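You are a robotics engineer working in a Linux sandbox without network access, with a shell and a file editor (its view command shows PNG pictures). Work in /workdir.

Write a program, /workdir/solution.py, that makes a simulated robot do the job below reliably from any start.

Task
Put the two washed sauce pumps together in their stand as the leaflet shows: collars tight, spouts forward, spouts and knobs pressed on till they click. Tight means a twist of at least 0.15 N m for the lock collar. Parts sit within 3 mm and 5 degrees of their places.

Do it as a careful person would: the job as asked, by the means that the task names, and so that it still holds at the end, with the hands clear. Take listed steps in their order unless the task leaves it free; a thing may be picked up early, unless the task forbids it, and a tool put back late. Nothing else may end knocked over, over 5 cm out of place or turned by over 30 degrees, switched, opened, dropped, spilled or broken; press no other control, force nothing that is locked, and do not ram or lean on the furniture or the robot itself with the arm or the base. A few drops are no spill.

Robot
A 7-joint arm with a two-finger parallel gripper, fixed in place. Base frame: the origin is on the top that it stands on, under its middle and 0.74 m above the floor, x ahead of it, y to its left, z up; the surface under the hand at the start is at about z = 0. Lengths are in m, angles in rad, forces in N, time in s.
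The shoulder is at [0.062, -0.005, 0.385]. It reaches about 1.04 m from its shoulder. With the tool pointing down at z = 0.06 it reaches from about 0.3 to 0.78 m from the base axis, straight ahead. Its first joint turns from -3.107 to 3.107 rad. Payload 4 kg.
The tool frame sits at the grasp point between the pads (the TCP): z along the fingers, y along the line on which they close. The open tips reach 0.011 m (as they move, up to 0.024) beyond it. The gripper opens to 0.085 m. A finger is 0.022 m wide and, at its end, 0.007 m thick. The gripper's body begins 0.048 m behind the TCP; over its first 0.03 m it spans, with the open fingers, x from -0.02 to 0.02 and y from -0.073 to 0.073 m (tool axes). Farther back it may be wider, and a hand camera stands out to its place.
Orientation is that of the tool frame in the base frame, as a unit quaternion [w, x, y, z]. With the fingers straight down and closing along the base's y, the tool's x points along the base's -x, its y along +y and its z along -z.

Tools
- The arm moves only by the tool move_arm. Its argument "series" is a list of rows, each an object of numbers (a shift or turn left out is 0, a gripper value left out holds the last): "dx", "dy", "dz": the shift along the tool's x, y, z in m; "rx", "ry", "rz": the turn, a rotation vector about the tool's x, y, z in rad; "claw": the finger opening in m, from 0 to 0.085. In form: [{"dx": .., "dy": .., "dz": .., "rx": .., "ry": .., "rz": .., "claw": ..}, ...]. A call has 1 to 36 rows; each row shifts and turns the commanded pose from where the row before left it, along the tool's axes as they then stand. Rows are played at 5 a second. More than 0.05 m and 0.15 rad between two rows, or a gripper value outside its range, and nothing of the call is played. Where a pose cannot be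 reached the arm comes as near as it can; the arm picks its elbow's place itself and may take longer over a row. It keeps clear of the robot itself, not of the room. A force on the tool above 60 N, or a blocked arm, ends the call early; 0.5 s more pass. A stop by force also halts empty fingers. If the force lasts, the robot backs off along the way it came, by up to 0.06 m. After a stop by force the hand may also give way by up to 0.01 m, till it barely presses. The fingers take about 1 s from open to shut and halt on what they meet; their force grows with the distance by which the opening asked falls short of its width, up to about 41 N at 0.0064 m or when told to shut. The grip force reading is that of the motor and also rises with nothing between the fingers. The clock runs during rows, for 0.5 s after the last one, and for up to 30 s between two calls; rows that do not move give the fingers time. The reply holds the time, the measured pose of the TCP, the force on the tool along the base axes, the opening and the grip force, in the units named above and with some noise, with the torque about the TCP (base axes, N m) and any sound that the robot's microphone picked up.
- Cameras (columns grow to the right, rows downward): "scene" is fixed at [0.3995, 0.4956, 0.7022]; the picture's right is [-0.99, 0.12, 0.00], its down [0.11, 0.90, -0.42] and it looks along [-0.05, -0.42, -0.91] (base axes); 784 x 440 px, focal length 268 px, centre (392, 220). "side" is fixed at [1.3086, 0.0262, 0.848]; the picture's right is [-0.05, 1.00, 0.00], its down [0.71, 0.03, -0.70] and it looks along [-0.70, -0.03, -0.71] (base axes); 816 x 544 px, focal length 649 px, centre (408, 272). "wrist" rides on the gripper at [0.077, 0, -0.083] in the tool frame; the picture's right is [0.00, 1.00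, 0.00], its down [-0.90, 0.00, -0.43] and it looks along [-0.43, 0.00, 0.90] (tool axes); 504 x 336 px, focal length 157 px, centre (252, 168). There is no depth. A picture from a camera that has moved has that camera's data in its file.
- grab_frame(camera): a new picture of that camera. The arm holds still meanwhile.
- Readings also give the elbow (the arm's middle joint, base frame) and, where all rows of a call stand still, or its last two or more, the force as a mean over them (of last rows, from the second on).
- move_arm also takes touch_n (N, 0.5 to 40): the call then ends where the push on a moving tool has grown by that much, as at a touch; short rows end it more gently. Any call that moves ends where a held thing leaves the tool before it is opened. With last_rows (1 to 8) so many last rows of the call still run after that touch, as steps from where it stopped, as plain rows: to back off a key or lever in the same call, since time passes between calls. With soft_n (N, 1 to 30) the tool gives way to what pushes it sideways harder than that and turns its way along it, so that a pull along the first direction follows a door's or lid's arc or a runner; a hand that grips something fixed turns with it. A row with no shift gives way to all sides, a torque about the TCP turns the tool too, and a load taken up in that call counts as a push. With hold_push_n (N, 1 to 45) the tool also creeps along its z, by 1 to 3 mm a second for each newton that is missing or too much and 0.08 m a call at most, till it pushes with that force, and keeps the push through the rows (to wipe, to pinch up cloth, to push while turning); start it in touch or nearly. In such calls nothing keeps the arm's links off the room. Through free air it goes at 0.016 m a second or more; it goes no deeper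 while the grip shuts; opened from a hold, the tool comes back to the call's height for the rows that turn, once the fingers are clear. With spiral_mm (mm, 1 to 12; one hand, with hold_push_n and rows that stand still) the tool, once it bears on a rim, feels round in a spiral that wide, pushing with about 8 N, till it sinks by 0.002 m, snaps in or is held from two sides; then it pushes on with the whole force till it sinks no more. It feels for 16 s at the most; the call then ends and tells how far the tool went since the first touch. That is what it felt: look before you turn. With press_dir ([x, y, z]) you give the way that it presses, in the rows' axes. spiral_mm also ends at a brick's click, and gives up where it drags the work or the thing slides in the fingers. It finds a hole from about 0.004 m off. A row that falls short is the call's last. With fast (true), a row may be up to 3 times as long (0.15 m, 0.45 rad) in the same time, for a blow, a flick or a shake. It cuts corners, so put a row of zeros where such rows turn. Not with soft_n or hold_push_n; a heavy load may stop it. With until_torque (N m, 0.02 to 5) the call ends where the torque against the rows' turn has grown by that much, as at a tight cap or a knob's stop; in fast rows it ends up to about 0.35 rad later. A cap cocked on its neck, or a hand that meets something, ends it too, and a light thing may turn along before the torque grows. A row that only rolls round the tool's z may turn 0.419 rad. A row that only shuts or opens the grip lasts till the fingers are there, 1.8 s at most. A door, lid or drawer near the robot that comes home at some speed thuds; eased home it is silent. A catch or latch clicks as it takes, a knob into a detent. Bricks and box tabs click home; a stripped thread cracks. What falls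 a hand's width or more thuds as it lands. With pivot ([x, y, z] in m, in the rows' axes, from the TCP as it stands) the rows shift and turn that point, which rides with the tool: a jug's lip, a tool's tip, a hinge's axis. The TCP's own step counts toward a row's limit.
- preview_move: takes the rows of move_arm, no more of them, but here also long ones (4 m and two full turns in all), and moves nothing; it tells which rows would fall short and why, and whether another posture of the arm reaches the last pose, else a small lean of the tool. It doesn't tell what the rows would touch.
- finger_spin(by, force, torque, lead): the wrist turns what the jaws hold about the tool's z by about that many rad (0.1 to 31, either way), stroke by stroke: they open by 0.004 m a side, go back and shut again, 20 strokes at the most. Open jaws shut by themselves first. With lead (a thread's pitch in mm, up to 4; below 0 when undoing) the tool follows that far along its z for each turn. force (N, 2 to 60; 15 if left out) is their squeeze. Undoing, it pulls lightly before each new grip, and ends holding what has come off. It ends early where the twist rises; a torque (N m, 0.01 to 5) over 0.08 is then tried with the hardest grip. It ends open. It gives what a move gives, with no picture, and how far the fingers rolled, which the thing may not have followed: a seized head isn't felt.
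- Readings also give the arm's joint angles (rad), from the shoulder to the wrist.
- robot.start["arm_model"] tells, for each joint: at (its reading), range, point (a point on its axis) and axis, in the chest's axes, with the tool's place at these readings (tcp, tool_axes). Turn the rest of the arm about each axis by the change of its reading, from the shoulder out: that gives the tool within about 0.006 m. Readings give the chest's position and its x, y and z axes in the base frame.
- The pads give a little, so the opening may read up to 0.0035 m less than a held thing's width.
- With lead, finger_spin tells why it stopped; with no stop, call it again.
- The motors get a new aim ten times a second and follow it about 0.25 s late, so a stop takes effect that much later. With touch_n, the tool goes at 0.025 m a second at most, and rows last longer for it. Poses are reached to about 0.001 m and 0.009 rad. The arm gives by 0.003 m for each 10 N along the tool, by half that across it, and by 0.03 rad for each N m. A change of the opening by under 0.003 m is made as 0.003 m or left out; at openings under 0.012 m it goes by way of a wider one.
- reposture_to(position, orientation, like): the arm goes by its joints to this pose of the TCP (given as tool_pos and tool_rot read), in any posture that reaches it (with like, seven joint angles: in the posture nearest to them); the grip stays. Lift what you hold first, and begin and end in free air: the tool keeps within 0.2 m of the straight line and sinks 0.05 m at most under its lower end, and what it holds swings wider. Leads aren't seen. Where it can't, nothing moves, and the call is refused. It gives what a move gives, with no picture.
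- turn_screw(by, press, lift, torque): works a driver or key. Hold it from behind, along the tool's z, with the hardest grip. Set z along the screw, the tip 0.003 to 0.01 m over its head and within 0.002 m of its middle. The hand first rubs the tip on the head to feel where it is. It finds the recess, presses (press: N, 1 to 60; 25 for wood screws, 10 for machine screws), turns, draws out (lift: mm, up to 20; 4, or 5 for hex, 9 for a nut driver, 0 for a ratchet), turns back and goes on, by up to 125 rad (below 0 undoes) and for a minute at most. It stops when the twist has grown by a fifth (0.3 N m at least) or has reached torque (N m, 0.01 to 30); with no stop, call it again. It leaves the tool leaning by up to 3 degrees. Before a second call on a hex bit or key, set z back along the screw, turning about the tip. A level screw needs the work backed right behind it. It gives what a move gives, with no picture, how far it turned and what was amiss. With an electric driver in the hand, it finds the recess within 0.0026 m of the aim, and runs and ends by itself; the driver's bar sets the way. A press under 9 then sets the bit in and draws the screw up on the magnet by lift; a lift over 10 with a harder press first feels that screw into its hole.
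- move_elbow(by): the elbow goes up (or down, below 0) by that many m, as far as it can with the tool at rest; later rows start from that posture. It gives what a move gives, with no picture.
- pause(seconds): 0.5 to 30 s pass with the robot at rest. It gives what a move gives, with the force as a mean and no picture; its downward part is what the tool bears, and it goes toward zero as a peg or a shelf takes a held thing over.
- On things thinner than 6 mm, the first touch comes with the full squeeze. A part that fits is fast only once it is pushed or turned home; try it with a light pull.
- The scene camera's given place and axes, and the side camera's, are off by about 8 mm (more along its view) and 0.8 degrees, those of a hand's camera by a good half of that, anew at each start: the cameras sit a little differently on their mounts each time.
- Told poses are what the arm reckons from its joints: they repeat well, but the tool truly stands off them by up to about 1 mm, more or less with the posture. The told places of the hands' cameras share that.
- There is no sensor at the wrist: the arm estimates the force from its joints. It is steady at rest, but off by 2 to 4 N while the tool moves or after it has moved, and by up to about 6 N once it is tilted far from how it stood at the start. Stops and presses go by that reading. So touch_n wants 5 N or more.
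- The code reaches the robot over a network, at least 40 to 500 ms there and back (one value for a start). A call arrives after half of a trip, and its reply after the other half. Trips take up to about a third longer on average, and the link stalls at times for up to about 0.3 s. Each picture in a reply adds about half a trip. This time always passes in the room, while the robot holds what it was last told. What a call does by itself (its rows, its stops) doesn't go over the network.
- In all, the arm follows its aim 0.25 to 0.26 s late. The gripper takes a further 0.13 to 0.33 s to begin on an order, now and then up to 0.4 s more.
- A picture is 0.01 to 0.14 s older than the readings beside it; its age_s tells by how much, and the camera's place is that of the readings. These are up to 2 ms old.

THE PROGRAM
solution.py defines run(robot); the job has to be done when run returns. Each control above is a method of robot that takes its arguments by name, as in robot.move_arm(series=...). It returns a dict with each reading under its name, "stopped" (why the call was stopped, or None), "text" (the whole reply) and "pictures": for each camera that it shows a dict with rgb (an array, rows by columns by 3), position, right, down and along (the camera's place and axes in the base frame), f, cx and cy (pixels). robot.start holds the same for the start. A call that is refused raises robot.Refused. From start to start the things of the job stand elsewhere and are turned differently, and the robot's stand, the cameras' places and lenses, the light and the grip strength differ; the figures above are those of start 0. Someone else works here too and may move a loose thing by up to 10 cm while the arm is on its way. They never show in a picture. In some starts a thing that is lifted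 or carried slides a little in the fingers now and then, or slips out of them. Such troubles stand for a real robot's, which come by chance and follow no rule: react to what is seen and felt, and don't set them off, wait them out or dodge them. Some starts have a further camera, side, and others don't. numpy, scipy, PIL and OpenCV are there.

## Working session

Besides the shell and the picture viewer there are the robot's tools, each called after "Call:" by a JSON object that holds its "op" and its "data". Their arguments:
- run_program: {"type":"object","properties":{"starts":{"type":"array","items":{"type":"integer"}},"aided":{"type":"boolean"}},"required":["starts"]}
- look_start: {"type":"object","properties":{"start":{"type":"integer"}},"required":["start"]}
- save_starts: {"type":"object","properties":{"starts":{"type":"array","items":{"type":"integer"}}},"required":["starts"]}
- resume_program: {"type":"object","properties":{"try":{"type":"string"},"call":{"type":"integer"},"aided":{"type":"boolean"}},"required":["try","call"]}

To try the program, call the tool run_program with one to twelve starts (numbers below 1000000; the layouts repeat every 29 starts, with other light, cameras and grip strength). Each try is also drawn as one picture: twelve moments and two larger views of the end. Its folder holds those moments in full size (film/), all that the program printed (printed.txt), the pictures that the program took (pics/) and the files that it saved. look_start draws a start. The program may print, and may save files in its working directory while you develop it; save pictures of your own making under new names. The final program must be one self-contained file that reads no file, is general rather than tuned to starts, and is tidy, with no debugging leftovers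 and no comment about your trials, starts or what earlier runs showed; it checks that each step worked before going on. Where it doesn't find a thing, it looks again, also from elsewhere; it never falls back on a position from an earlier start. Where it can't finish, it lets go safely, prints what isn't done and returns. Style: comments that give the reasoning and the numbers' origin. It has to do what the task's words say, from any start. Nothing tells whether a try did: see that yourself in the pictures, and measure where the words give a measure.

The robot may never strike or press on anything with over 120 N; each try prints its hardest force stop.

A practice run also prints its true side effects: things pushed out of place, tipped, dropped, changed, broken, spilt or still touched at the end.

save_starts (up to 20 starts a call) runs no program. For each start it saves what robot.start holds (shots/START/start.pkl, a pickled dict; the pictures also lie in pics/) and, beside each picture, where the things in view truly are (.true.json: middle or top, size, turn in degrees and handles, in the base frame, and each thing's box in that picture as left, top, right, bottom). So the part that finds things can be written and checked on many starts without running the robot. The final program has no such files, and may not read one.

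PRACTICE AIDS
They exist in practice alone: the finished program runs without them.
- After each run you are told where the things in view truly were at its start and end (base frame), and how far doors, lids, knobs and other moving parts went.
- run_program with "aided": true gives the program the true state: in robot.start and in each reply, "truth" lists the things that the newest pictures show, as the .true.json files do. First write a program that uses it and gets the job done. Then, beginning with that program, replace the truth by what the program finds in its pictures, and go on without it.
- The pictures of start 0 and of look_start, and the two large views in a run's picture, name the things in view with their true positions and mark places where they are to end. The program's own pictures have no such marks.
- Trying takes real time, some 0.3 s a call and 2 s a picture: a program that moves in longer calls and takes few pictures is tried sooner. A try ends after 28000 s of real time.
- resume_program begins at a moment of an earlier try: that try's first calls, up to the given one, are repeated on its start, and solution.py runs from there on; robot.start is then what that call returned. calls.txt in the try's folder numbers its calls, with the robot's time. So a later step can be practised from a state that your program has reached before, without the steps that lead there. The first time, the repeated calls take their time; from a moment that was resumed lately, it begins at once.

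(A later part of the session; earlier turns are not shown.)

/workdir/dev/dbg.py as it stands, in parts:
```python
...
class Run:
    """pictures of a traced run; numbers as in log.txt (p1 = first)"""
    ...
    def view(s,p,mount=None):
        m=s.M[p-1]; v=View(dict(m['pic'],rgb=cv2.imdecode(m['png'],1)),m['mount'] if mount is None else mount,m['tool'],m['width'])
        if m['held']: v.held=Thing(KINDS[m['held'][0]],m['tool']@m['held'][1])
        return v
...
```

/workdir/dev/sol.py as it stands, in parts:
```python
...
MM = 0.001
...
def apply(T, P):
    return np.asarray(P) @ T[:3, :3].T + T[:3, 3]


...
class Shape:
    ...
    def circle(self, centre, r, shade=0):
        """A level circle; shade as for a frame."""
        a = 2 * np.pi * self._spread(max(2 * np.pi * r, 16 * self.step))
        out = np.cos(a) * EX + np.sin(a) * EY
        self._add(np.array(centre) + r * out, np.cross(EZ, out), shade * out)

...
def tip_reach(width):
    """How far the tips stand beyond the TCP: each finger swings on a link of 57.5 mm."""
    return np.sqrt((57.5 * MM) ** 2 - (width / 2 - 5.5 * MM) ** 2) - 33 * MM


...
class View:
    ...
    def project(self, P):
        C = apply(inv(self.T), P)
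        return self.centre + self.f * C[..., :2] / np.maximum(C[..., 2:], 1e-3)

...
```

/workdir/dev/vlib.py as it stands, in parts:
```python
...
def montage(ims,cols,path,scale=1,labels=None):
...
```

```bash
cd /workdir && cat src/k_job.py dev/trace.py build.py dev/dbg.py
```

```text
# ---------------------------------------------------------------------------
# The job, in the leaflet's order.
# ---------------------------------------------------------------------------

NECK, NIPPLE = -17, 32
# How each part sits, in mm in the frame of the cover: x, the height of its foot, from how far
# above that it can touch what is there already, its play to each side, and from how far up it
# finds its seat by itself.
FITTINGS = {
    JAR: (0, -18, 39, 2.5, 0),
    COVER: (0, 0, 90, 1.5, 0),
    # No finger fits into the bore: the ball is let go in its mouth, and runs down to its seat.
    BALL: (NECK, 108, 2, 3.0, 0),
    PLUNGER: (NECK, 28, 82, 0.8, 0),
    COLLAR: (NECK, 101, 64, 1.0, 0),
    RING: (NECK, 115, 50, 0.8, 2.5),
    RED_KNOB: (NECK, 157, 8, 0.8, 0),
    YELLOW_KNOB: (NECK, 157, 8, 0.8, 0),
    VALVE: (NIPPLE, 94, 8, 1.0, 0),
    SPOUT: (NIPPLE, 95, 21, 0.8, 0),
}
ON_THE_ROD = (COLLAR, RING, RED_KNOB, YELLOW_KNOB)
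# The collar goes down by this much on its thread, whose pitch is 2.5 mm.
THREAD = 4 * MM
# Push fits take up to 45 N. The robot stops by itself at 60 N.
PUSHES = (32, 45, 52)
# What is pushed home while it is still held. A valve is only snug, and doesn't click.
PUSHED_HOME = {SPOUT: PUSHES, VALVE: (18,)}


class Pump:
    """One bay of the stand, and the parts that are mounted in it."""

    def __init__(self, room, stand, y, knob):
        self.room, self.stand, self.knob = room, stand, knob
        self.bay = flat(0, y, 8 * MM)
        self.parts, self.offsets, self.done = {}, {}, set()

    def place(self, kind):
        x, z, entry, play, slack = np.array(FITTINGS[kind]) * MM
        if kind is JAR:
            return Place(self.stand, self.bay, entry, play)
        if kind is COVER:
            jar = self.parts[JAR]
            forward = np.pi * (jar.T[:3, 0] @ self.stand.T[:3, 0] < 0)
            return Place(jar, flat(0, 0, -FITTINGS[JAR][1] * MM, forward), entry, play)
        return Place(self.parts[COVER], flat(x, 0, z), entry, play, slack, 4 * MM * (kind is not BALL),
                     self.parts[PLUNGER] if kind in ON_THE_ROD else None, kind is SPOUT)

    def measure(self):
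        """Look at the pump after it was touched, which may have shifted it in its bay."""
        room = self.room
        views = [room.snap()]
        point = apply(self.stand.T @ self.bay, EZ * 0.12)
        with contextlib.suppress(Trouble):
            views.append(room.look_at(point, 0.19, self.stand.T[:3, :3] @ (EZ + 0.5 * EX), views,
                                      self.parts.get(COVER)))
        base = self.parts.get(COVER) or self.parts.get(JAR)
        if base:
            fit(base, views, room.others(), spread(3, 0.5, 0.2, 3), COARSE)
        for kind, offset in self.offsets.items():
            self.parts[kind].T = base.T @ offset
        if PLUNGER in self.parts:
            fit(self.parts[PLUNGER], views, room.others(), spread(0.4, 0.3, 0.7, 1))
        return views

    def accept(self, thing, offset):
        thing.mounted, self.parts[thing.kind] = True, thing
        if thing.kind is COVER:
            self.offsets[JAR] = inv(thing.T) @ self.parts[JAR].T
        elif thing.kind is not JAR:
            self.offsets[thing.kind] = offset
            thing.T = self.parts[COVER].T @ offset

    def sits(self, thing):
        """Whether a thing's pose is that of its place. Small parts show their lean poorly, but
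        can't lean much without standing high."""
        kind, T = thing.kind, self.place(thing.kind).T
        askew = min(gap(T @ like, thing.T)[1] for like in likenesses(kind)) if kind.turns else tilt_of(thing.T)
        return norm(thing.middle - apply(T, kind.middle)) < 4 * MM and askew < max(4 * DEG, 4 * MM / kind.radius)

    def choose(self, kind):
        """The loose part to take next. One that went missing is looked for first, lest it be in the way."""
        room, place = self.room, self.place(kind)
        if kind in missing_parts(room):
            try:
                hunt(room, kind, [place.T @ turn(EZ, spin) for spin in SPINS[:24 if kind is SPOUT else 1]])
            except Trouble:
                if not room.loose(kind):
                    raise
        return min(room.loose(kind), key=lambda t: t.failures + norm(t.middle - place.T[:3, 3])
                   - 9 * (distance_between(t, place.host) < 5 * MM))

    def bring(self, kind):
        """Take a loose part of that kind to its place; by way of a rest if no one grip does it."""
        room, place, thing = self.room, self.place(kind), self.choose(kind)
        thing.failures += 1
        for _ in range(5):
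            inspect(room, thing)
            if self.sits(thing):
                return thing
            plan = reach_for(room, self.ways(thing, place))
            if plan is None:
                make_room(room, thing)
                continue
            take(room, thing, plan)
            set_down(room, plan.place, plan.release, PUSHED_HOME.get(kind, ()) if plan.wish is place else ())
            if plan.wish is place:
                return thing
            thing.failures = 0
        raise Trouble(f'the {kind.name} could not be brought to its place')

    def ways(self, thing, place):
        """Plans that take a thing to its place, or to a rest on the way there; the easiest first."""
        room, kind = self.room, thing.kind
        yield from itertools.islice(itertools.takewhile(lambda plan: plan.cost < REGRIP + 2,
                                                        plans(room, thing, [place])), 4)
        if kind is SPOUT:
            # It may also wait on its own nipple, turned aside; but there it might click on too soon.
            aside = [place.after(turn(EZ, spin), firm=False, beyond=0, onward=REGRIP) for spin in SPINS]
            ready = vacant(room, thing, peg_places(room) + aside)
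        else:
            ready = open_places(room, thing, UPRIGHT)
        ready = list(leading_to(room, thing, ready, [place]))
        # Where the hand can't get at it the right way, it first has to be laid down another way.
        lying = [rest for rest in all_rests(room, thing) if tilt_of(rest.T) > DEG]
        yield from sure_plans(room, thing, [place, *ready, *leading_to(room, thing, lying, ready)])

    def mount(self, kind):
        """Put a part in its place, and see that it is there."""
        room, place = self.room, self.place(kind)
        room.arm.clicked = False
        if kind is BALL:
            # One that slipped right over the bore has most likely fallen in.
            over = BALL in missing_parts(room) and norm((room.lost.get(BALL, 9) - place.T[:3, 3])[:2]) < 10 * MM
            return self.check_ball(None if over else self.bring(BALL))
        thing = self.bring(kind)
        clicked = room.arm.clicked
        views = self.measure()
        others = room.others(thing)
        fit(thing, views, others, spread(2, 3, 2, 3), COARSE)
        thing.views = views
        if not clicked and belief(thing, views, others) < 0.25:
            room.lose(thing)
            raise Trouble(f'the {kind.name} is not seen in its place')
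        if not clicked and not self.sits(thing):
            raise Trouble(f'the {kind.name} does not sit right')
        self.accept(thing, place.offset)
        if kind is SPOUT and clicked:
            self.done.add('spout pressed on')
        if kind is self.knob and clicked:
            self.done.add('knob pressed on')

    def check_ball(self, ball):
        """The bore is too dark to see into. The ball is in if it isn't seen anywhere round the pump."""
        room, point = self.room, self.place(BALL).T[:3, 3]
        room.things = room.others(ball)
        room.lost.pop(BALL, None)
        views = self.measure()
        stray = find_near(room, BALL, point, views, 0.16)
        room.things.append(stray or Thing(BALL, np.eye(4)))
        if stray:
            raise Trouble('the ball missed the bore')
        self.accept(room.things[-1], flat(NECK * MM, 0, 6 * MM))

    def come_over(self, height, opening):
        """Go to just above an upright pose on the pump's axis, with the fingers' tips at that
        height in the cover's frame; gives the pose."""
        room = self.room
        point = apply(self.parts[COVER].T, (NECK * MM, 0, height))
        tools = [pose(point, rot(spin * EZ) @ DOWN) for spin in SPINS]
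        start = room.arm.chart()
        for tool in sorted(tools, key=lambda T: strain(T) + 0.3 * travel_cost(start, T))[:8]:
            way = room.way_to(backed(tool, BACK_OFF), opening)
            if way and room.arm.can_follow(way + [tool]):
                room.arm.follow(way, opening)
                return tool
        raise Trouble('the hand could not get over the pump')

    def collar_height(self, views):
        """How far the collar stands above where it is tight."""
        collar, cover = self.parts[COLLAR], self.parts[COVER]
        fit(collar, views, self.room.others(), spread(0.5, 3, 0.5, 1), COARSE)
        return (inv(cover.T) @ collar.T)[2, 3] - FITTINGS[COLLAR][1] * MM + THREAD

    def tighten(self):
        """Screw the collar down with twice the twist that counts as tight."""
        room, arm, width = self.room, self.room.arm, COLLAR.holds[0][2]
        # The tips stay 5 mm above the collar's foot, and so clear of the nipple as they go round.
        tool = self.come_over(self.offsets[COLLAR][2, 3] + 5 * MM + tip_reach(width), width + 16 * MM)
        close_on(room, tool, width)
        for _ in range(2):
            tight = arm.spin(by=15, force=20, torque=0.35, lead=2.5)
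            if arm.stop:
                break
        arm.jaws(width + 20 * MM)
        left_at = arm.T
        arm.follow([backed(arm.T, BACK_OFF + 0.01)], stride=0.02)
        high = self.collar_height(self.measure())
        self.offsets[COLLAR] = flat(NECK * MM, 0, FITTINGS[COLLAR][1] * MM - THREAD + max(high, 0) * (high > 2 * MM))
        if tight and high > 2 * MM:
            # It has jammed before its seat: back it off by a turn, to start the thread anew.
            close_on(room, self.come_over((inv(self.parts[COVER].T) @ left_at)[2, 3], width + 16 * MM), width)
            arm.spin(by=-6, force=30, lead=-2.5)
            arm.jaws(width + 16 * MM)
            arm.follow([backed(arm.T, BACK_OFF + 0.01)], stride=0.02)
        if not tight or high > 2 * MM:
            raise Trouble('the collar is not tight on its seat')

    def centre(self):
        """Screwing and pressing drag the pump about in its bay. Slide it back to the middle."""
        room, arm, cover = self.room, self.room.arm, self.parts[COVER]
        home = Place(self.stand, self.bay @ up(-FITTINGS[JAR][1] * MM))
        for _ in range(2):
            goal = shifted(home.T, EZ * (cover.T[2, 3] - home.T[2, 3]))
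            if norm((goal - cover.T)[:2, 3]) < 1.5 * MM and abs(wrap(yaw_of(goal) - yaw_of(cover.T))) < 2 * DEG:
                return
            stay = [Place(cover, np.eye(4), -HOVER, firm=True)]
            plan = reach_for(room, plans(room, cover, stay, 0, along=self.parts[JAR]))
            if plan is None:
                return
            close_on(room, plan.tool, plan.hold[2])
            motion = flat(*goal[:3, 3], yaw_of(goal)) @ inv(flat(*cover.T[:3, 3], yaw_of(cover.T)))
            target = motion @ plan.tool
            # The jar lags by its play under the cover: go a little beyond, and come back.
            beyond = shifted(target, unit((goal - cover.T)[:3, 3]) * 0.7 * MM)
            arm.play([blend(arm.T, beyond, 0.5), beyond, beyond, target])
            arm.settle(target)
            arm.jaws(plan.opening)
            arm.follow([backed(arm.T, BACK_OFF)], stride=0.02)
            cover.T = goal
            self.measure()

    def press_knob(self):
        """The knob takes more force than the pads hold by friction, so the shut tips push it."""
        arm = self.room.arm
        top = self.offsets[self.knob][2, 3] + self.knob.points[:, 2].max()
        tool = self.come_over(top + tip_reach(0), 0.0)
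        arm.clicked = False
        arm.follow([backed(tool, 8 * MM)], stride=0.02)
        arm.settle(backed(tool, 5 * MM))
        if arm.feel(backed(tool, -6 * MM), 7):
            arm.press(PUSHES)
        arm.follow([backed(tool, BACK_OFF)], stride=0.02)
        if not arm.clicked:
            raise Trouble('the knob did not click')

    def press_spout(self):
        """For a spout that did not click when it was put on: grip it again, and push."""
        room, spout = self.room, self.parts[SPOUT]
        plan = reach_for(room, plans(room, spout, [Place(spout, np.eye(4), -HOVER, firm=True)], lift=0))
        if plan is None:
            raise Trouble('no grip on the spout was found')
        close_on(room, plan.tool, plan.hold[2])
        room.arm.clicked = False
        room.arm.press(PUSHES)
        room.arm.jaws(plan.opening)
        room.arm.follow([backed(room.arm.T, BACK_OFF)], stride=0.02)
        if not room.arm.clicked:
            raise Trouble('the spout did not click')

    def steps(self):
        """The leaflet's pictures 2 to 10, each as named steps."""
        def mounting(kind):
            return f'{kind.name} in place', functools.partial(self.mount, kind)

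        return [[mounting(JAR)], [mounting(COVER)], [mounting(BALL)], [mounting(PLUNGER)],
                [mounting(COLLAR), ('collar tight', self.tighten), ('centred', self.centre)],
                [mounting(RING)], [mounting(self.knob), ('knob pressed on', self.press_knob)],
                [mounting(VALVE)], [mounting(SPOUT), ('spout pressed on', self.press_spout)],
                [('centred at the end', self.centre)]]


def clear_round_stand(room, pumps):
    """Once the pumps stand, the hand may not get at a small part right beside them. Such a part
    is laid on a mat while the stand is still empty."""
    stand = pumps[0].stand
    for thing in room.others():
        if thing.kind in KIT and thing.kind not in (JAR, COVER) and distance_between(thing, stand) < 0.05:
            ghosts = [Thing(kind, stand.T @ pump.bay @ flat(x * MM, 0, (z - FITTINGS[JAR][1]) * MM))
                      for pump in pumps for kind, (x, z, *_) in FITTINGS.items() if kind is not SPOUT]
            room.things += ghosts
            later = next(plans(room, thing, all_rests(room, thing)), None)
            del room.things[-len(ghosts):]
            if later is None or later.cost > 3:
                move_aside(room, thing, all_rests(room, thing))


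def recover(room, trouble):
    """Leave the hand empty, and out from between things."""
    arm = room.arm
    if room.held and not isinstance(trouble, Slipped):
        try:
            put_aside(room)
        except Trouble as more:
            trouble = more
    if room.held and not isinstance(trouble, Slipped):
        # No way back: lower it to whatever is beneath.
        with contextlib.suppress(Trouble):
            arm.feel(shifted(arm.T, -EZ * arm.T[2, 3]), 7)
    if room.held:
        thing, room.held = room.held, None
        thing.T = arm.T @ room.in_hand
        room.lose(thing)
    if arm.shut:
        with contextlib.suppress(Trouble):
            arm.jaws(min(max(arm.width + 10 * MM, 0.02), 0.085))
    with contextlib.suppress(Trouble):
        for _ in range(4):
            if room.obstacles().hand_room(arm.T, arm.width) < 10 * MM:
                arm.follow([backed(arm.T, 0.03)], stride=0.02)


def persevere(room, action, tries):
    """Carry out a step, and after trouble start it anew. Gives the last trouble if it never worked."""
    for _ in range(tries):
        try:
            action()
            return None
        except Trouble as trouble:
            print(f'trying again: {trouble}')
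            recover(room, trouble)
            last = trouble
    return last


def assemble(room, pumps):
    """Do each picture of the leaflet for both pumps. Gives what is left undone."""
    persevere(room, functools.partial(clear_round_stand, room, pumps), 3)
    steps = [(pump, *step) for picture in zip(*(pump.steps() for pump in pumps))
             for pump, some in zip(pumps, picture) for step in some]
    for number, (pump, name, action) in enumerate(steps):
        trouble = None if name in pump.done else persevere(room, action, 7)
        if trouble:
            return [f'{name} ({pump.knob.name} pump)' for pump, name, _ in steps[number:]], trouble
        pump.done.add(name)
    return [], None


def run(robot):
    room = Room(robot)
    try:
        stand, ketchup = survey(room)
        undone, trouble = assemble(room, [Pump(room, stand, ketchup, RED_KNOB),
                                          Pump(room, stand, -ketchup, YELLOW_KNOB)])
    except Trouble as stopped_by:
        undone, trouble = ['all steps'], stopped_by
    with contextlib.suppress(Trouble):
        room.arm.follow(chart_line(room.arm.chart(), np.r_[room.arm.chart()[:2], 0.36, room.arm.chart()[3:]]), 0.085)
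    if undone:
        print(f'Stopped, as {trouble}. Not done: {", ".join(undone)}.')
    else:
        print('Both pumps are assembled.')

import pickle,time,os,traceback
NAMES={'sauce jar':JAR,'pump cover':COVER,'valve ball':BALL,'pump plunger':PLUNGER,'lock collar':COLLAR,'portion ring':RING,'outlet valve':VALVE,'sauce spout':SPOUT,'ketchup knob':RED_KNOB,'mustard knob':YELLOW_KNOB}
G=dict(t=0,n=0,pic=0,t0=time.time(),truth=None,room=None,meta=[],depth=0)
LOG=open('log.txt','w',buffering=1); CALLS=open('moves.txt','w',buffering=1)
def log(*a): print('%4d %4.0f p%d'%(G['n'],G['t'],G['pic']),*a,file=LOG)
def mm(v): return '['+' '.join('%.1f'%x for x in np.asarray(v)*1000)+']'
def lean_(T): return np.arccos(np.clip(-T[2,2],-1,1))/DEG
def show(t):
    o='%s %s y%.0f t%.1f'%(t.kind.name,mm(t.middle),yaw_of(t.T)/DEG,tilt_of(t.T)/DEG)
    P=apply(t.T,t.kind.points); c=(P.min(0)+P.max(0))/2
    d=[c-np.array(x['centre']) for x in G['truth'] or [] if NAMES.get(x['name']) is t.kind]
    return o+(' err'+mm(min(d,key=norm)) if d and min(map(norm,d))<0.03 else '')
class Spy:
    def __init__(s,r): s.r=r; s.start=r.start; s.Refused=r.Refused
    def __getattr__(s,n):
        def f(**k):
            G['n']+=1
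            out=getattr(s.r,n)(**k)
            if 't' in out: G['t']=out['t']
            if n=='grab_frame':
                G['pic']+=1; G['truth']=out.get('truth'); room=G['room']
                G['meta'].append(dict(n=G['n'],pic={a:b for a,b in out['pictures']['wrist'].items() if a!='rgb'},png=cv2.imencode('.png',out['pictures']['wrist']['rgb'])[1],tool=room.arm.T,width=room.arm.width,mount=room.arm.mount.copy(),truth=G['truth'],
                    things=[(t.kind.name,t.T,t.mounted) for t in room.others()],held=room.held and (room.held.kind.name,room.in_hand)))
            elif n!='preview_move':
                print(G['n'],'%.1f'%G['t'],n,len(k.get('series',())),{a:b for a,b in k.items() if a not in('series','press_dir')} or '',mm(out['tool_pos']),'F',np.round(out['force'],1).tolist(),'w%.1f'%(out['gripper_width']*1000),out.get('heard') or '',(out['stopped'] or '')[:70],out.get('fingers rolled',''),file=CALLS)
                if out.get('heard'): log('HEARD',out['heard'])
            elif 'would fall short' in out: print(G['n'],'preview',str(out['would fall short'])[:200],file=CALLS)
            return out
        return f
def wrap_(owner,name,after=None,before=None):
    f=owner[name] if isinstance(owner,dict) else getattr(owner,name)
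    def g(*a,**k):
        if before: before(*a,**k)
        try: r=f(*a,**k)
        except Trouble as e:
            if not getattr(e,'told',0): log('!!',name,e); e.told=1
            raise
        if after: after(r,*a,**k)
        return r
    owner.__setitem__(name,g) if isinstance(owner,dict) else setattr(owner,name,g)
g_=globals()
def pdesc(p,*a):
    if p is None: return log(' no plan')
    log(' plan %.1f w%.0f lean %.0f/%.0f open %.0f/%.0f -> %s%s'%(p.cost,p.hold[2]*1000,lean_(p.tool),lean_(p.place.T@inv(p.part)@p.tool),p.opening*1000,p.release*1000,p.place.host.kind.name,' rest t%.0f'%(tilt_of(p.place.T)/DEG) if p.place.onward else ''))
wrap_(g_,'inspect',lambda r,room,t:log(' seen',show(t),'b%.2f'%belief(t,t.views,room.others())))
wrap_(g_,'reach_for',pdesc)
wrap_(g_,'take',lambda r,room,t,p:log(' took',show(t),'moved',mm(t.middle-apply(p.part,t.kind.middle)),'w%.1f'%(room.arm.width*1000)))
def b_(room,view): G['ih']=room.in_hand
wrap_(g_,'measure_in_hand',lambda r,room,v:log(' inhand',show(room.held),'d',mm(apply(room.in_hand,room.held.kind.middle)-apply(G['ih'],room.held.kind.middle)),np.round(rotvec(room.in_hand[:3,:3]@G['ih'][:3,:3].T)/DEG,1),'s%.2f'%support(v.held,[v],room.others())[0]),b_)
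wrap_(g_,'take_aim',lambda r,room,p:log(' aim mouth',mm((r[0]@room.in_hand-p.T)[:3,3]),'seat',mm((r[1]@room.in_hand-p.T)[:3,3])))
wrap_(g_,'work_in',lambda r,room,p,m,s:log(' short %.1f'%(r*1000),'off',mm((room.arm.T-s)[:2,3])))
wrap_(g_,'recover',None,lambda room,t:log('RECOVER',t))
wrap_(g_,'hunt',lambda r,room,k,h:log(' hunted',[show(t) for t in room.loose(k)]))
wrap_(g_,'make_room',None,lambda room,t:log('MAKE ROOM'))
wrap_(Pump,'measure',lambda r,p:log(' measured',*[show(p.parts[k])+' off'+mm(apply(inv(p.stand.T@p.bay),p.parts[k].T[:3,3])[:2]) for k in ((COVER,) if COVER in p.parts else (JAR,)) if k in p.parts]))
wrap_(Pump,'accept',None,lambda p,t,o:log(' accept',show(t),'rel',mm(apply(inv((p.parts.get(COVER) or p.parts.get(JAR) or p.stand).T@o),t.T[:3,3]))))
wrap_(Pump,'collar_height',lambda r,*a:log(' collar high %.1f'%(r*1000)))
ALL={k.name:k for k in list(KIT)+[STAND,LEAFLET,PEDESTAL,JAR_MAT,PARTS_MAT]}
class Pk(pickle.Pickler):
    def persistent_id(s,o): return ('k',o.name) if isinstance(o,Kind) else ('r',0) if isinstance(o,Spy) else ('v',0) if isinstance(o,View) else None
class Upk(pickle.Unpickler):
    def persistent_load(s,p): return ALL[p[1]] if p[0]=='k' else G['robot'] if p[0]=='r' else None
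def dump(room,action,tries):
    if 'pumps' not in G: return
    name=getattr(action,'func',action).__name__+' '+' '.join(a.name for a in getattr(action,'args',()) if isinstance(a,Kind))
    log('==',name,'real %.0f'%(time.time()-G['t0']))
    os.makedirs('state',exist_ok=True)
    st=dict(things=[(id(t),t.kind,t.T,t.mounted,t.level) for t in room.things],mount=room.arm.mount,pumps=[(id(p.stand),p.bay,p.knob,{k:id(t) for k,t in p.parts.items()},p.offsets,p.done) for p in G['pumps']])
    Pk(open('state/%d.pkl'%G['n'],'wb')).dump(st)
wrap_(g_,'persevere',None,dump)
def before_asm(room,pumps): G['pumps']=pumps; log('survey',[k.name for k in missing_parts(room)],mm(room.arm.mount[:3]))
wrap_(g_,'assemble',None,before_asm)
room_init=Room.__init__
def init(s,r): room_init(s,r); G['room']=s
Room.__init__=init
real_run=run
RESUME=None
def run(robot):
    robot=G['robot']=Spy(robot)
    try:
        if RESUME:
            st=Upk(open(RESUME,'rb')).load(); room=Room(robot); room.floor=0; room.arm.mount[:]=st['mount']; by={}
            for i,k,T,m,l in st['things']: by[i]=Thing(k,T); by[i].mounted,by[i].level=m,l
            room.things=list(by.values()); pumps=[]
            for s,bay,knob,parts,offs,done in st['pumps']:
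                p=Pump(room,by[s],bay[1,3],knob); p.parts={k:by[i] for k,i in parts.items()}; p.offsets,p.done=offs,done; pumps.append(p)
            print(assemble(room,pumps))
        else: real_run(robot)
    except Exception: traceback.print_exc(file=LOG); raise
    finally: pickle.dump(G['meta'],open('meta.pkl','wb')); log('end real %.0f'%(time.time()-G['t0']))
import glob,sys
src=''.join(open(f).read() for f in sorted(glob.glob('/workdir/src/*.py')))
open('/workdir/dev/sol.py','w').write(src)
if len(sys.argv)>1:
    open('/workdir/solution.py','w').write(src if sys.argv[1]=='final' else "import sys\nsys.path.insert(0,'/workdir/dev')\n"+src+open('/workdir/dev/'+sys.argv[1]+'.py').read())
from sol import *
from vlib import montage,truth,load_start
import pickle,glob,json
from PIL import Image
def crop(v,things=(),X=None,rad=0.06,out=300,others=(),hand_too=False):
    h_,w_=v.image.shape[:2]
    if X is None: s=out/h_; o0=np.zeros(2); size=(int(w_*s),out)
    else:
        u=v.project(np.array(X)); h=rad*v.f/max(apply(inv(v.T),X)[2],0.02); s=out/(2*h); o0=u-h; size=(out,out)
    src=v.image*(0.5+0.5*v.clear()[...,None]) if hand_too else v.image
    im=cv2.warpAffine(src,np.array([[s,0,-o0[0]*s],[0,s,-o0[1]*s]]),size,flags=cv2.INTER_CUBIC).clip(0,255).astype(np.uint8)
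    for t in things:
        for tr in traces(t,[v],others):
            tr.locate()
            for p in (tr.pixels-o0)*s: cv2.circle(im,(int(p[0]*16),int(p[1]*16)),12,(255,0,255),-1,cv2.LINE_AA,4)
    return im
def tpose(st): return pose(st['tool_pos'],Rotation.from_quat(np.roll(st['tool_rot'],-1)).as_matrix())
def old_views(run,mount):
    S=pickle.load(open(f'/workdir/runs/{run}/shots.pkl','rb'))
    return [View(s['pictures']['wrist'],mount,tpose(s['state']),s['state']['gripper_width']) if 'wrist' in s['pictures'] else None for s in S],S
def show(t): return '%s %s yaw %.1f tilt %.1f'%(t.kind.name,np.round(t.middle*1000,1),yaw_of(t.T)/DEG,tilt_of(t.T)/DEG)

def survey_log(run,mount=None):
    """views of a Spy log"""
    s,l=pickle.load(open(f'/workdir/runs/{run}/log.pkl','rb'))
    mount=np.zeros(6) if mount is None else mount
    st=s; V=[]; tr=[]
    for n,k,o in l:
        if 'tool_pos' in o and n!='preview_move': st=o
        if n=='grab_frame' and 'wrist' in o['pictures']:
            V.append(View(o['pictures']['wrist'],mount,tpose(st),st['gripper_width'])); tr.append(o.get('truth'))
    return s,V,tr
KINDS={k.name:k for k in list(KIT)+[STAND,LEAFLET,PEDESTAL,JAR_MAT,PARTS_MAT]}
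def scene(st):
    return [Thing(KINDS[n],T) for n,T in pickle.load(open('/workdir/dev/scenes.pkl','rb'))[st]]
np.set_printoptions(suppress=True,linewidth=200)
class Run:
    """pictures of a traced run; numbers as in log.txt (p1 = first)"""
    def __init__(s,name): s.dir=glob.glob(f'/workdir/runs/{name}*')[0]; s.M=pickle.load(open(s.dir+'/meta.pkl','rb'))
    def view(s,p,mount=None):
        m=s.M[p-1]; v=View(dict(m['pic'],rgb=cv2.imdecode(m['png'],1)),m['mount'] if mount is None else mount,m['tool'],m['width'])
        if m['held']: v.held=Thing(KINDS[m['held'][0]],m['tool']@m['held'][1])
        return v
    def things(s,p):
        out=[]
        for n,T,mo in s.M[p-1]['things']: out.append(Thing(KINDS[n],T)); out[-1].mounted=mo
        return out
    def truth(s,p,name=''): return [(t['name'],t['centre'],t.get('turn')) for t in s.M[p-1]['truth'] or [] if name in t['name']]
    def sheet(s,ps,path='/tmp/a.png',cols=3,out=336,X=None,rad=0.06,at=None,draw=True):
        ims=[]
        for p in ps:
            v=s.view(p); T=s.things(at or p)
            ims.append(crop(v,[t for t in T if t.kind in KIT or t.kind is STAND]*draw+[v.held]*bool(v.held and draw),X,rad,out,T))
        montage(ims,cols,path,labels=[str(p) for p in ps])
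```

```bash
cd /workdir; ls runs; cat runs/021_start4/log.txt | head -150
```

```text
003_start4
004_start4
005_start4
006_start2
007_start4
008_start4
009_start4
010_start4
011_start4
012_start4
013_start4
014_start4
015_start4
016_start4
017_start0
017_start12
017_start2
017_start23
017_start6
017_start9
018_start1
018_start10
018_start11
018_start3
018_start4
018_start5
018_start7
018_start8
019_start7
020_start7
021_start3
021_start4
  76  133 p25 survey [] [-1.0 -3.4 0.5]
  76  133 p25 == clear_round_stand  real 95
  76  133 p25 == mount jar real 96
  82  143 p27  seen jar [670.5 -11.2 57.0] y115 t5.1 err[0.5 0.8 -2.0] b0.70
  84  149 p27  plan 0.2 w58 lean 5/0 open 80/70 -> stand
  91  162 p28  took jar [670.3 -11.5 56.9] y-64 t5.1 err[0.3 0.5 -2.1] moved [-0.1 -0.3 -0.1] w58.0
  93  165 p29  inhand jar [549.3 -70.5 135.7] y-135 t0.1 err[1.3 1.5 -2.3] d [1.5 -0.0 -0.0] [-0.   0.  -0.2] s0.44
  93  165 p29  aim mouth [-1.1 -0.5 39.1] seat [-1.1 -0.5 0.1]
  96  172 p29  short -1.7 off [0.5 0.0]
 102  179 p31  measured
 102  179 p31  accept jar [547.7 -72.3 60.2] y-135 t0.2 err[0.7 0.7 -1.8] rel [0.1 -0.1 -1.8]
 102  179 p31 == mount jar real 126
 108  186 p33  seen jar [725.8 -151.6 60.2] y123 t1.2 err[-0.2 0.4 -1.8] b0.69
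 110  191 p33  plan 0.5 w58 lean 15/15 open 80/70 -> stand
 117  203 p34  took jar [726.0 -152.0 60.0] y123 t1.1 err[-0.0 -0.0 -2.0] moved [0.1 -0.4 -0.2] w58.0
 119  208 p35  inhand jar [480.0 -2.2 135.8] y-135 t1.0 err[1.0 -0.2 -1.2] d [1.9 -0.2 0.2] [-0.2 -1.1 -0. ] s0.56
 119  208 p35  aim mouth [0.4 0.2 39.0] seat [0.4 0.2 0.0]
 122  216 p35  short -0.3 off [0.4 -0.2]
 128  223 p37  measured
 128  223 p37  accept jar [478.8 -2.8 60.0] y-135 t0.6 err[0.8 2.2 -2.0] rel [0.9 0.6 -2.0]
 128  223 p37 == mount cover real 155
 134  232 p39  seen cover [577.3 -210.2 62.4] y40 t1.1 err[1.0 1.2 -0.9] b0.57
 136  237 p39  plan 0.1 w62 lean 1/0 open 84/74 -> jar
 143  250 p40  took cover [577.2 -210.6 62.4] y40 t0.3 err[1.0 1.2 -0.7] moved [-0.2 -0.4 -0.0] w62.1
 145  252 p41  inhand cover [546.9 -71.9 203.4] y45 t0.4 err[0.9 1.3 -0.5] d [-0.3 0.3 0.1] [ 0.  -0.4 -0.2] s0.50
 145  252 p41  aim mouth [-0.2 -0.4 90.0] seat [-0.2 -0.4 0.0]
 150  264 p41  short 1.1 off [0.7 0.3]
 156  271 p43  measured jar [547.2 -74.5 60.2] y-136 t0.2 err[0.2 -1.5 -1.8] off[-1.8 -1.3]
 156  271 p43  accept cover [547.9 -72.4 79.8] y45 t0.6 err[0.9 0.9 -1.1] rel [1.5 0.8 0.6]
 156  271 p43 == mount cover real 189
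 162  279 p45  seen cover [738.2 -382.4 53.4] y-125 t2.0 err[1.5 0.9 -2.2] b0.48
 164  285 p45  plan 3.6 w33 lean 16/15 open 55/45 -> jar
 171  297 p46  took cover [737.8 -382.4 52.9] y-124 t2.1 err[1.6 0.7 -2.7] moved [-0.3 -0.0 -0.4] w31.6
 173  304 p47  inhand cover [479.0 -4.9 203.2] y44 t2.2 err[-0.1 -0.5 -2.4] d [-2.2 0.7 0.1] [ 1.1 -2.6  0.9] s0.53
 173  304 p47  aim mouth [0.4 -0.1 90.0] seat [0.4 -0.1 0.0]
 175  306 p48  inhand cover [480.1 -4.1 205.1] y45 t1.4 err[0.3 -2.3 -3.3] d [-0.4 0.2 0.1] [-0.7 -0.8 -0.3] s0.53
 175  306 p48  aim mouth [-0.1 0.1 90.0] seat [-0.1 0.1 0.0]
 180  318 p48  short -0.2 off [-0.5 -0.2]
 186  326 p50  measured jar [477.2 -3.1 60.0] y-135 t0.6 err[-0.8 0.9 -2.0] off[-0.5 1.5]
 186  326 p50  accept cover [479.1 -3.3 79.0] y45 t1.0 err[0.5 0.7 -2.3] rel [1.7 -2.4 -0.0]
 186  326 p50 == mount ball real 231
 192  339 p52  seen ball [618.0 52.6 8.0] y-180 t0.0 err[1.0 -0.4 -1.0] b0.78
 194  343 p52  plan 0.6 w17 lean 0/1 open 39/29 -> cover
 201  355 p53  took ball [617.9 52.7 8.0] y105 t0.0 err[1.0 -0.2 -1.0] moved [0.0 0.1 -0.0] w16.8
 203  358 p54  inhand ball [538.9 -80.8 171.2] y60 t8.8 err[3.0 3.1 -5.8] d [-4.9 -0.9 5.4] [-0. -9. -0.] s0.41
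 203  358 p54  aim mouth [0.9 -0.6 2.0] seat [0.9 -0.6 -0.0]
 205  361 p55  inhand ball [537.7 -84.3 178.3] y60 t0.9 err[2.8 2.7 -6.7] d [-0.1 -0.5 0.3] [-0.  0. -0.] s0.40
 205  361 p55  aim mouth [0.6 -0.7 2.0] seat [0.6 -0.7 0.0]
 210  368 p55  short -0.4 off [-1.0 0.1]
 211  370 p55 HEARD thud
 216  377 p57  measured cover [548.2 -73.0 79.7] y45 t0.5 err[1.2 0.3 -1.2] off[-0.4 -1.1]
 216  377 p57  accept ball [0.0 0.1 8.5] y0 t0.0 rel [-318.4 439.8 -30.1]
 216  377 p57 == mount ball real 264
 222  386 p59  seen ball [464.9 157.0 16.0] y-180 t0.0 err[1.9 1.0 -1.0] b0.69
 224  390 p59  plan 0.7 w17 lean 0/1 open 39/29 -> cover
 231  402 p60  took ball [464.8 157.3 16.0] y-165 t0.0 err[1.7 1.4 -1.0] moved [-0.2 0.3 -0.0] w16.8
 233  408 p61  inhand ball [467.7 -12.9 178.0] y60 t1.2 err[-0.2 -1.0 -1.0] d [-2.1 -0.6 -0.1] [ 0. -0. -0.] s0.39
 233  408 p61  aim mouth [0.6 -0.1 2.0] seat [0.6 -0.1 -0.0]
 236  413 p61  short -0.0 off [0.1 -0.2]
 237  415 p61 HEARD thud
 242  422 p63  measured cover [479.8 -3.0 79.0] y45 t1.0 err[1.2 0.9 -2.2] off[1.7 -1.2]
 242  422 p63  accept ball [0.0 0.1 8.5] y0 t0.0 rel [-321.6 341.9 -21.5]
 242  422 p63 == mount plunger real 292
 248  430 p65  seen plunger [329.0 12.9 74.3] y36 t0.4 err[1.8 0.7 -2.7] b0.48
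 250  434 p65  plan 0.3 w12 lean 0/1 open 34/24 -> cover
 257  446 p66  took plunger [329.2 13.0 74.4] y66 t0.1 err[2.3 0.9 -2.6] moved [0.2 0.2 0.1] w11.9
 259  449 p67  inhand plunger [536.2 -84.6 238.2] y60 t0.6 err[1.6 0.1 -2.8] d [0.5 -0.3 0.0] [ 0.3 -0.2  0. ] s0.43
 259  449 p67  aim mouth [0.6 0.1 82.0] seat [0.6 0.1 0.0]
 264  461 p67  short -1.1 off [-0.2 1.0]
 270  470 p69  measured cover [549.2 -72.6 79.5] y45 t0.5 err[1.2 0.7 -1.3] off[0.7 -1.5]
 270  470 p69  accept plunger [537.0 -83.8 120.9] y60 t0.2 err[2.0 1.2 -2.1] rel [0.5 1.0 -0.2]
 270  470 p69 == mount plunger real 325
 276  478 p71  seen plunger [287.4 54.3 75.3] y-135 t0.3 err[1.4 0.6 -1.7] b0.49
 278  483 p71  plan 0.6 w12 lean 15/14 open 34/24 -> cover
 285  495 p72  took plunger [287.5 54.5 75.4] y135 t0.4 err[1.7 0.8 -1.7] moved [0.2 0.2 0.1] w11.9
 287  498 p73  inhand plunger [468.1 -14.7 237.3] y180 t1.7 err[3.1 0.9 -1.8] d [1.1 -0.5 -0.0] [-0.5  0.4  0.1] s0.46
 287  498 p73  aim mouth [-1.0 0.2 82.0] seat [-1.0 0.2 0.0]
 292  510 p73  short 0.5 off [0.3 0.2]
 298  517 p75  measured cover [479.8 -2.2 79.5] y45 t1.0 err[1.1 0.8 -1.7] off[2.3 -0.5]
 298  517 p75  accept plunger [466.5 -14.3 119.8] y180 t0.3 err[1.4 1.8 -3.2] rel [-1.2 1.6 -1.0]
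 298  517 p75 == mount collar real 361
 304  526 p77  seen collar [330.3 135.9 17.0] y9 t0.0 err[1.3 0.9 -0.0] b0.70
 306  530 p77  plan 0.0 w43 lean 0/0 open 65/55 -> cover
 313  543 p78  took collar [330.5 135.9 16.9] y144 t0.0 err[1.5 0.9 -0.1] moved [0.2 0.0 -0.0] w42.3
 315  547 p79  inhand collar [540.0 -83.3 231.8] y60 t0.7 err[1.0 -0.3 -2.2] d [-2.4 -1.2 1.2] [ 0.   0.2 -0. ] s0.52
 315  547 p79  aim mouth [0.1 1.0 64.0] seat [0.3 0.2 -0.0]
 320  558 p79  short -0.3 off [-1.0 0.2]
 326  567 p81  measured cover [549.4 -70.9 79.7] y46 t0.5 err[1.4 1.4 -1.2] off[1.9 -0.4]
 326  567 p81  accept collar [536.6 -83.7 132.3] y60 t1.1 err[1.6 1.3 -3.7] rel [-1.5 0.0 -2.6]
 326  567 p81 == tighten  real 400
 340  659 p83  measured cover [548.3 -70.2 80.0] y45 t0.5 err[1.3 2.1 -0.8] off[1.6 0.8]
 340  659 p83  collar high -2.2
 340  659 p83 == centre  real 518
 342  664 p83  plan 0.8 w62 lean 15/15 open 84/74 -> cover
 357  686 p85  measured cover [547.1 -72.2 79.9] y45 t0.0 err[1.1 0.9 -1.1] off[-0.2 0.6]
 357  686 p85 == mount collar real 546
 363  695 p87  seen collar [385.2 182.7 17.0] y29 t0.0 err[1.2 0.7 -0.0] b0.72
 365  701 p87  plan 0.0 w43 lean 0/1 open 65/55 -> cover
 370  711 p88  took collar [384.7 182.8 16.9] y-61 t0.0 err[0.7 0.8 -0.1] moved [-0.5 0.1 -0.1] w41.5
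 373  721 p89  inhand collar [470.2 -10.0 231.2] y60 t1.6 err[3.2 2.0 -4.8] d [-5.0 -1.6 2.4] [ 0. -1. -0.] s0.56
 373  721 p89  aim mouth [-0.2 -1.1 64.0] seat [0.3 -0.3 -0.0]
 378  732 p89  short -2.6 off [-0.5 0.3]
 384  740 p91  measured cover [479.8 -3.6 79.7] y45 t0.9 err[2.2 1.4 -1.5] off[1.2 -1.6]
 384  740 p91  accept collar [466.5 -16.6 132.2] y60 t0.2 err[1.5 1.4 -3.8] rel [-1.1 -0.3 -2.3]
 384  740 p91 == tighten  real 603
 398  832 p93  measured cover [480.4 -2.6 79.9] y45 t0.9 err[0.8 0.5 -1.2] off[2.4 -1.3]
 398  832 p93  collar high -1.5
 398  832 p93 == centre  real 738
 400  838 p93  plan 0.7 w62 lean 14/14 open 84/74 -> cover
 415  860 p95  measured cover [477.5 -3.5 79.6] y45 t0.1 err[1.5 1.5 -1.3] off[-1.0 0.7]
 415  860 p95 == mount ring real 763
 421  870 p97  seen ring [545.7 132.7 8.0] y-119 t0.0 err[1.7 0.7 -0.0] b0.65
 423  875 p97  plan 0.2 w24 lean 0/0 open 46/36 -> cover
 430  887 p98  took ring [546.2 132.2 7.9] y151 t0.0 err[2.2 0.2 -0.1] moved [0.5 -0.4 -0.1] w23.2
 432  892 p99  inhand ring [537.3 -84.7 230.7] y60 t0.5 err[1.4 -0.7 -1.3] d [-1.9 -1.8 0.3] [-0.1  0.8  0. ] s0.47
 432  892 p99  aim mouth [0.2 -0.3 50.1] seat [0.8 -0.2 0.1]
 467  941 p99  short 0.3 off [-1.7 -2.2]
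 473  950 p101  measured cover [548.0 -71.9 80.0] y45 t0.0 err[2.0 1.1 -1.0] off[0.6 0.1]
 473  950 p101  accept ring [534.6 -84.9 145.5] y60 t0.5 err[1.7 0.1 -3.5] rel [-1.6 0.2 -2.5]
 473  950 p101 == mount ring real 879
 479  960 p103  seen ring [218.6 132.1 16.0] y-7 t0.0 err[2.6 -0.0 -0.0] b0.70
 481  969 p103  plan 5.1 w24 lean 30/30 open 46/36 -> cover
 488  981 p104  took ring [218.3 132.3 15.9] y-97 t0.0 err[2.2 0.3 -0.1] moved [-0.3 0.3 -0.1] w24.1
 490  987 p105  inhand ring [466.1 -15.6 233.6] y75 t1.8 err[1.1 -2.6 -0.4] d [-0.3 -1.2 0.2] [-0.1 -2.   0. ] s0.60
 490  987 p105  aim mouth [-0.4 1.1 50.1] seat [0.7 0.6 0.1]
 535 1050 p105  short 1.5 off [-1.3 -3.2]
 541 1059 p107  measured cover [479.5 -2.2 80.2] y45 t0.1 err[1.6 0.8 -0.8] off[1.2 0.2]
 541 1059 p107 RECOVER the ring does not sit right
 547 1066 p109  seen ring [467.5 -15.7 148.1] y-132 t4.6 err[1.5 0.4 -0.9] b0.65
 551 1072 p111  measured cover [479.6 -2.4 80.2] y45 t0.1 err[1.6 0.7 -0.8] off[1.1 0.0]
 551 1072 p111  accept ring [467.5 -15.5 145.4] y-132 t4.2 err[1.5 0.5 -3.6] rel [-0.4 -0.7 -2.9]
 551 1072 p111 == mount red knob real 1047
 557 1079 p113  seen red knob [296.8 180.7 21.0] y13 t0.0 err[1.8 0.7 -0.0] b0.80
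 559 1083 p113  plan 0.0 w36 lean 0/0 open 58/48 -> cover
 566 1095 p114  took red knob [296.8 181.1 20.9] y-167 t0.0 err[1.8 1.1 -0.1] moved [-0.0 0.4 -0.0] w35.7
 568 1101 p115  inhand red knob [541.8 -78.2 231.4] y60 t23.4 err[1.0 0.6 -4.7] d [-7.0 -1.1 4.0] [ -0.1 -23.2  -0. ] s0.58
 568 1101 p115  aim mouth [-0.6 -1.0 8.1] seat [0.1 0.5 0.1]
 570 1104 p116  inhand red knob [535.4 -84.5 238.1] y59 t1.7 err[1.4 0.4 -6.9] d [0.2 -0.2 0.5] [-0.1 -2.  -0. ] s0.49
 570 1104 p116  aim mouth [-0.1 -0.8 8.1] seat [0.0 -0.3 0.1]
 619 1170 p116  short 3.7 off [2.6 0.7]
 621 1173 p116 HEARD thud, thud
 625 1178 p118  measured cover [548.0 -72.5 79.9] y45 t0.0 err[2.0 0.5 -1.1] off[0.2 -0.2]
 625 1178 p118 RECOVER the red knob is not seen in its place
 685 1262 p138 !! hunt no red knob was found
 685 1262 p138 RECOVER no red knob was found
 745 1349 p158 !! hunt no red knob was found
 745 1349 p158 RECOVER no red knob was found
 805 1437 p178 !! hunt no red knob was found
 805 1437 p178 RECOVER no red knob was found
 865 1523 p198 !! hunt no red knob was found
```

View /workdir/start0/pics/000_side.png

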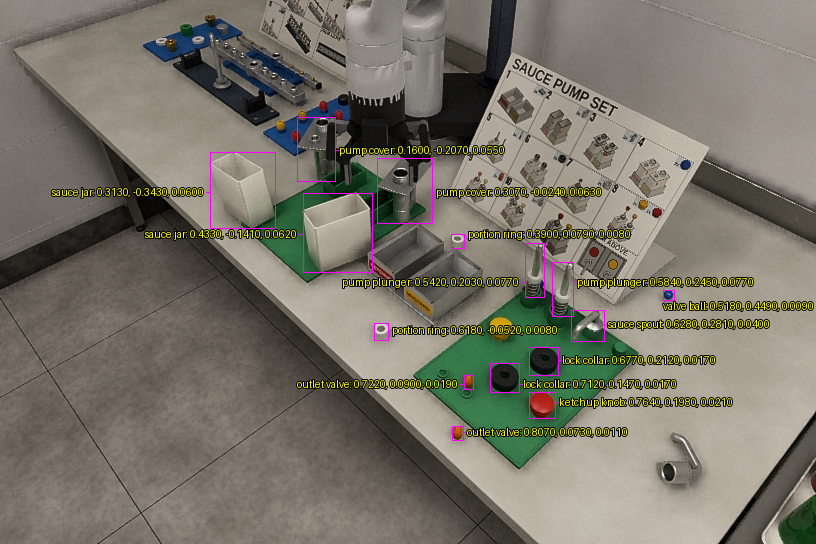

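```bash
cd /workdir/dev && cat > t11.py <<'E'
from dbg import *
R=Run('021_start4')
seen={}
for m in R.M:
    for t in m['truth'] or []:
        seen.setdefault(t['name'],t)
for n,t in seen.items(): print({k:v for k,v in t.items() if k not in('box',)})
ims=[]
for p in (22,100,98):
    v=R.view(p)
    im=v.image[150:336,130:374].astype(np.uint8)
    im=(255*(im/255)**0.55).astype(np.uint8)
    im=cv2.resize(im,None,fx=3,fy=3,interpolation=cv2.INTER_CUBIC)
    h=v.width/2; tip=tip_reach(v.width)
    for s in (-1,1):
        for q in ([(11*MM,s*h,tip),(-11*MM,s*h,tip),(11*MM,s*(h+7*MM),tip),(11*MM,s*h,tip-37.5*MM),(-11*MM,s*h,tip-37.5*MM)]):
            u=(v.project(apply(v.tool,q))-(130,150)+0.5)*3-0.5
            cv2.circle(im,tuple(int(x) for x in u),2,(255,0,255),-1)
    ims.append(im); print(v.width)
montage(ims[:2],2,'/tmp/a.png')
E
python3 t11.py
```

```text
{'name': 'sauce jar', 'centre': [0.726, -0.152, 0.062], 'size': [0.058, 0.108, 0.108], 'yaw': 34.0, 'tilt': 0, 'foot_top_z': [0.008, 0.116]}
{'name': 'pump cover', 'centre': [0.737, -0.382, 0.055], 'size': [0.062, 0.112, 0.11], 'yaw': -35.0, 'tilt': 0, 'foot_top_z': [0.0, 0.11]}
{'name': 'pump plunger', 'centre': [0.327, 0.012, 0.077], 'size': [0.025, 0.025, 0.137], 'yaw': -45.0, 'tilt': 0, 'foot_top_z': [0.008, 0.145]}
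{'name': 'portion ring', 'centre': [0.544, 0.132, 0.008], 'size': [0.024, 0.024, 0.016], 'yaw': 109.0, 'tilt': 0, 'foot_top_z': [0.0, 0.016]}
{'name': 'outlet valve', 'centre': [0.358, 0.338, 0.007], 'size': [0.014, 0.014, 0.022], 'yaw': 45.0, 'tilt': 90, 'foot_top_z': [-0.003, 0.017]}
{'name': 'valve ball', 'centre': [0.463, 0.156, 0.017], 'size': [0.017, 0.017, 0.017], 'yaw': -51.0, 'tilt': 0, 'foot_top_z': [0.008, 0.025]}
{'name': 'lock collar', 'centre': [0.384, 0.182, 0.017], 'size': [0.043, 0.043, 0.018], 'yaw': -45.0, 'tilt': 0, 'foot_top_z': [0.008, 0.026]}
{'name': 'ketchup knob', 'centre': [0.295, 0.18, 0.021], 'size': [0.036, 0.036, 0.026], 'yaw': -41.0, 'tilt': 0, 'foot_top_z': [0.008, 0.034]}
{'name': 'sauce spout', 'centre': [0.249, 0.098, 0.04], 'size': [0.03, 0.078, 0.064], 'yaw': 135.0, 'tilt': 0, 'foot_top_z': [0.008, 0.072]}
{'name': 'mustard knob', 'centre': [0.384, 0.087, 0.021], 'size': [0.036, 0.036, 0.026], 'yaw': -45.0, 'tilt': 0, 'foot_top_z': [0.008, 0.034]}
0.085
0.0365
0.0461
```

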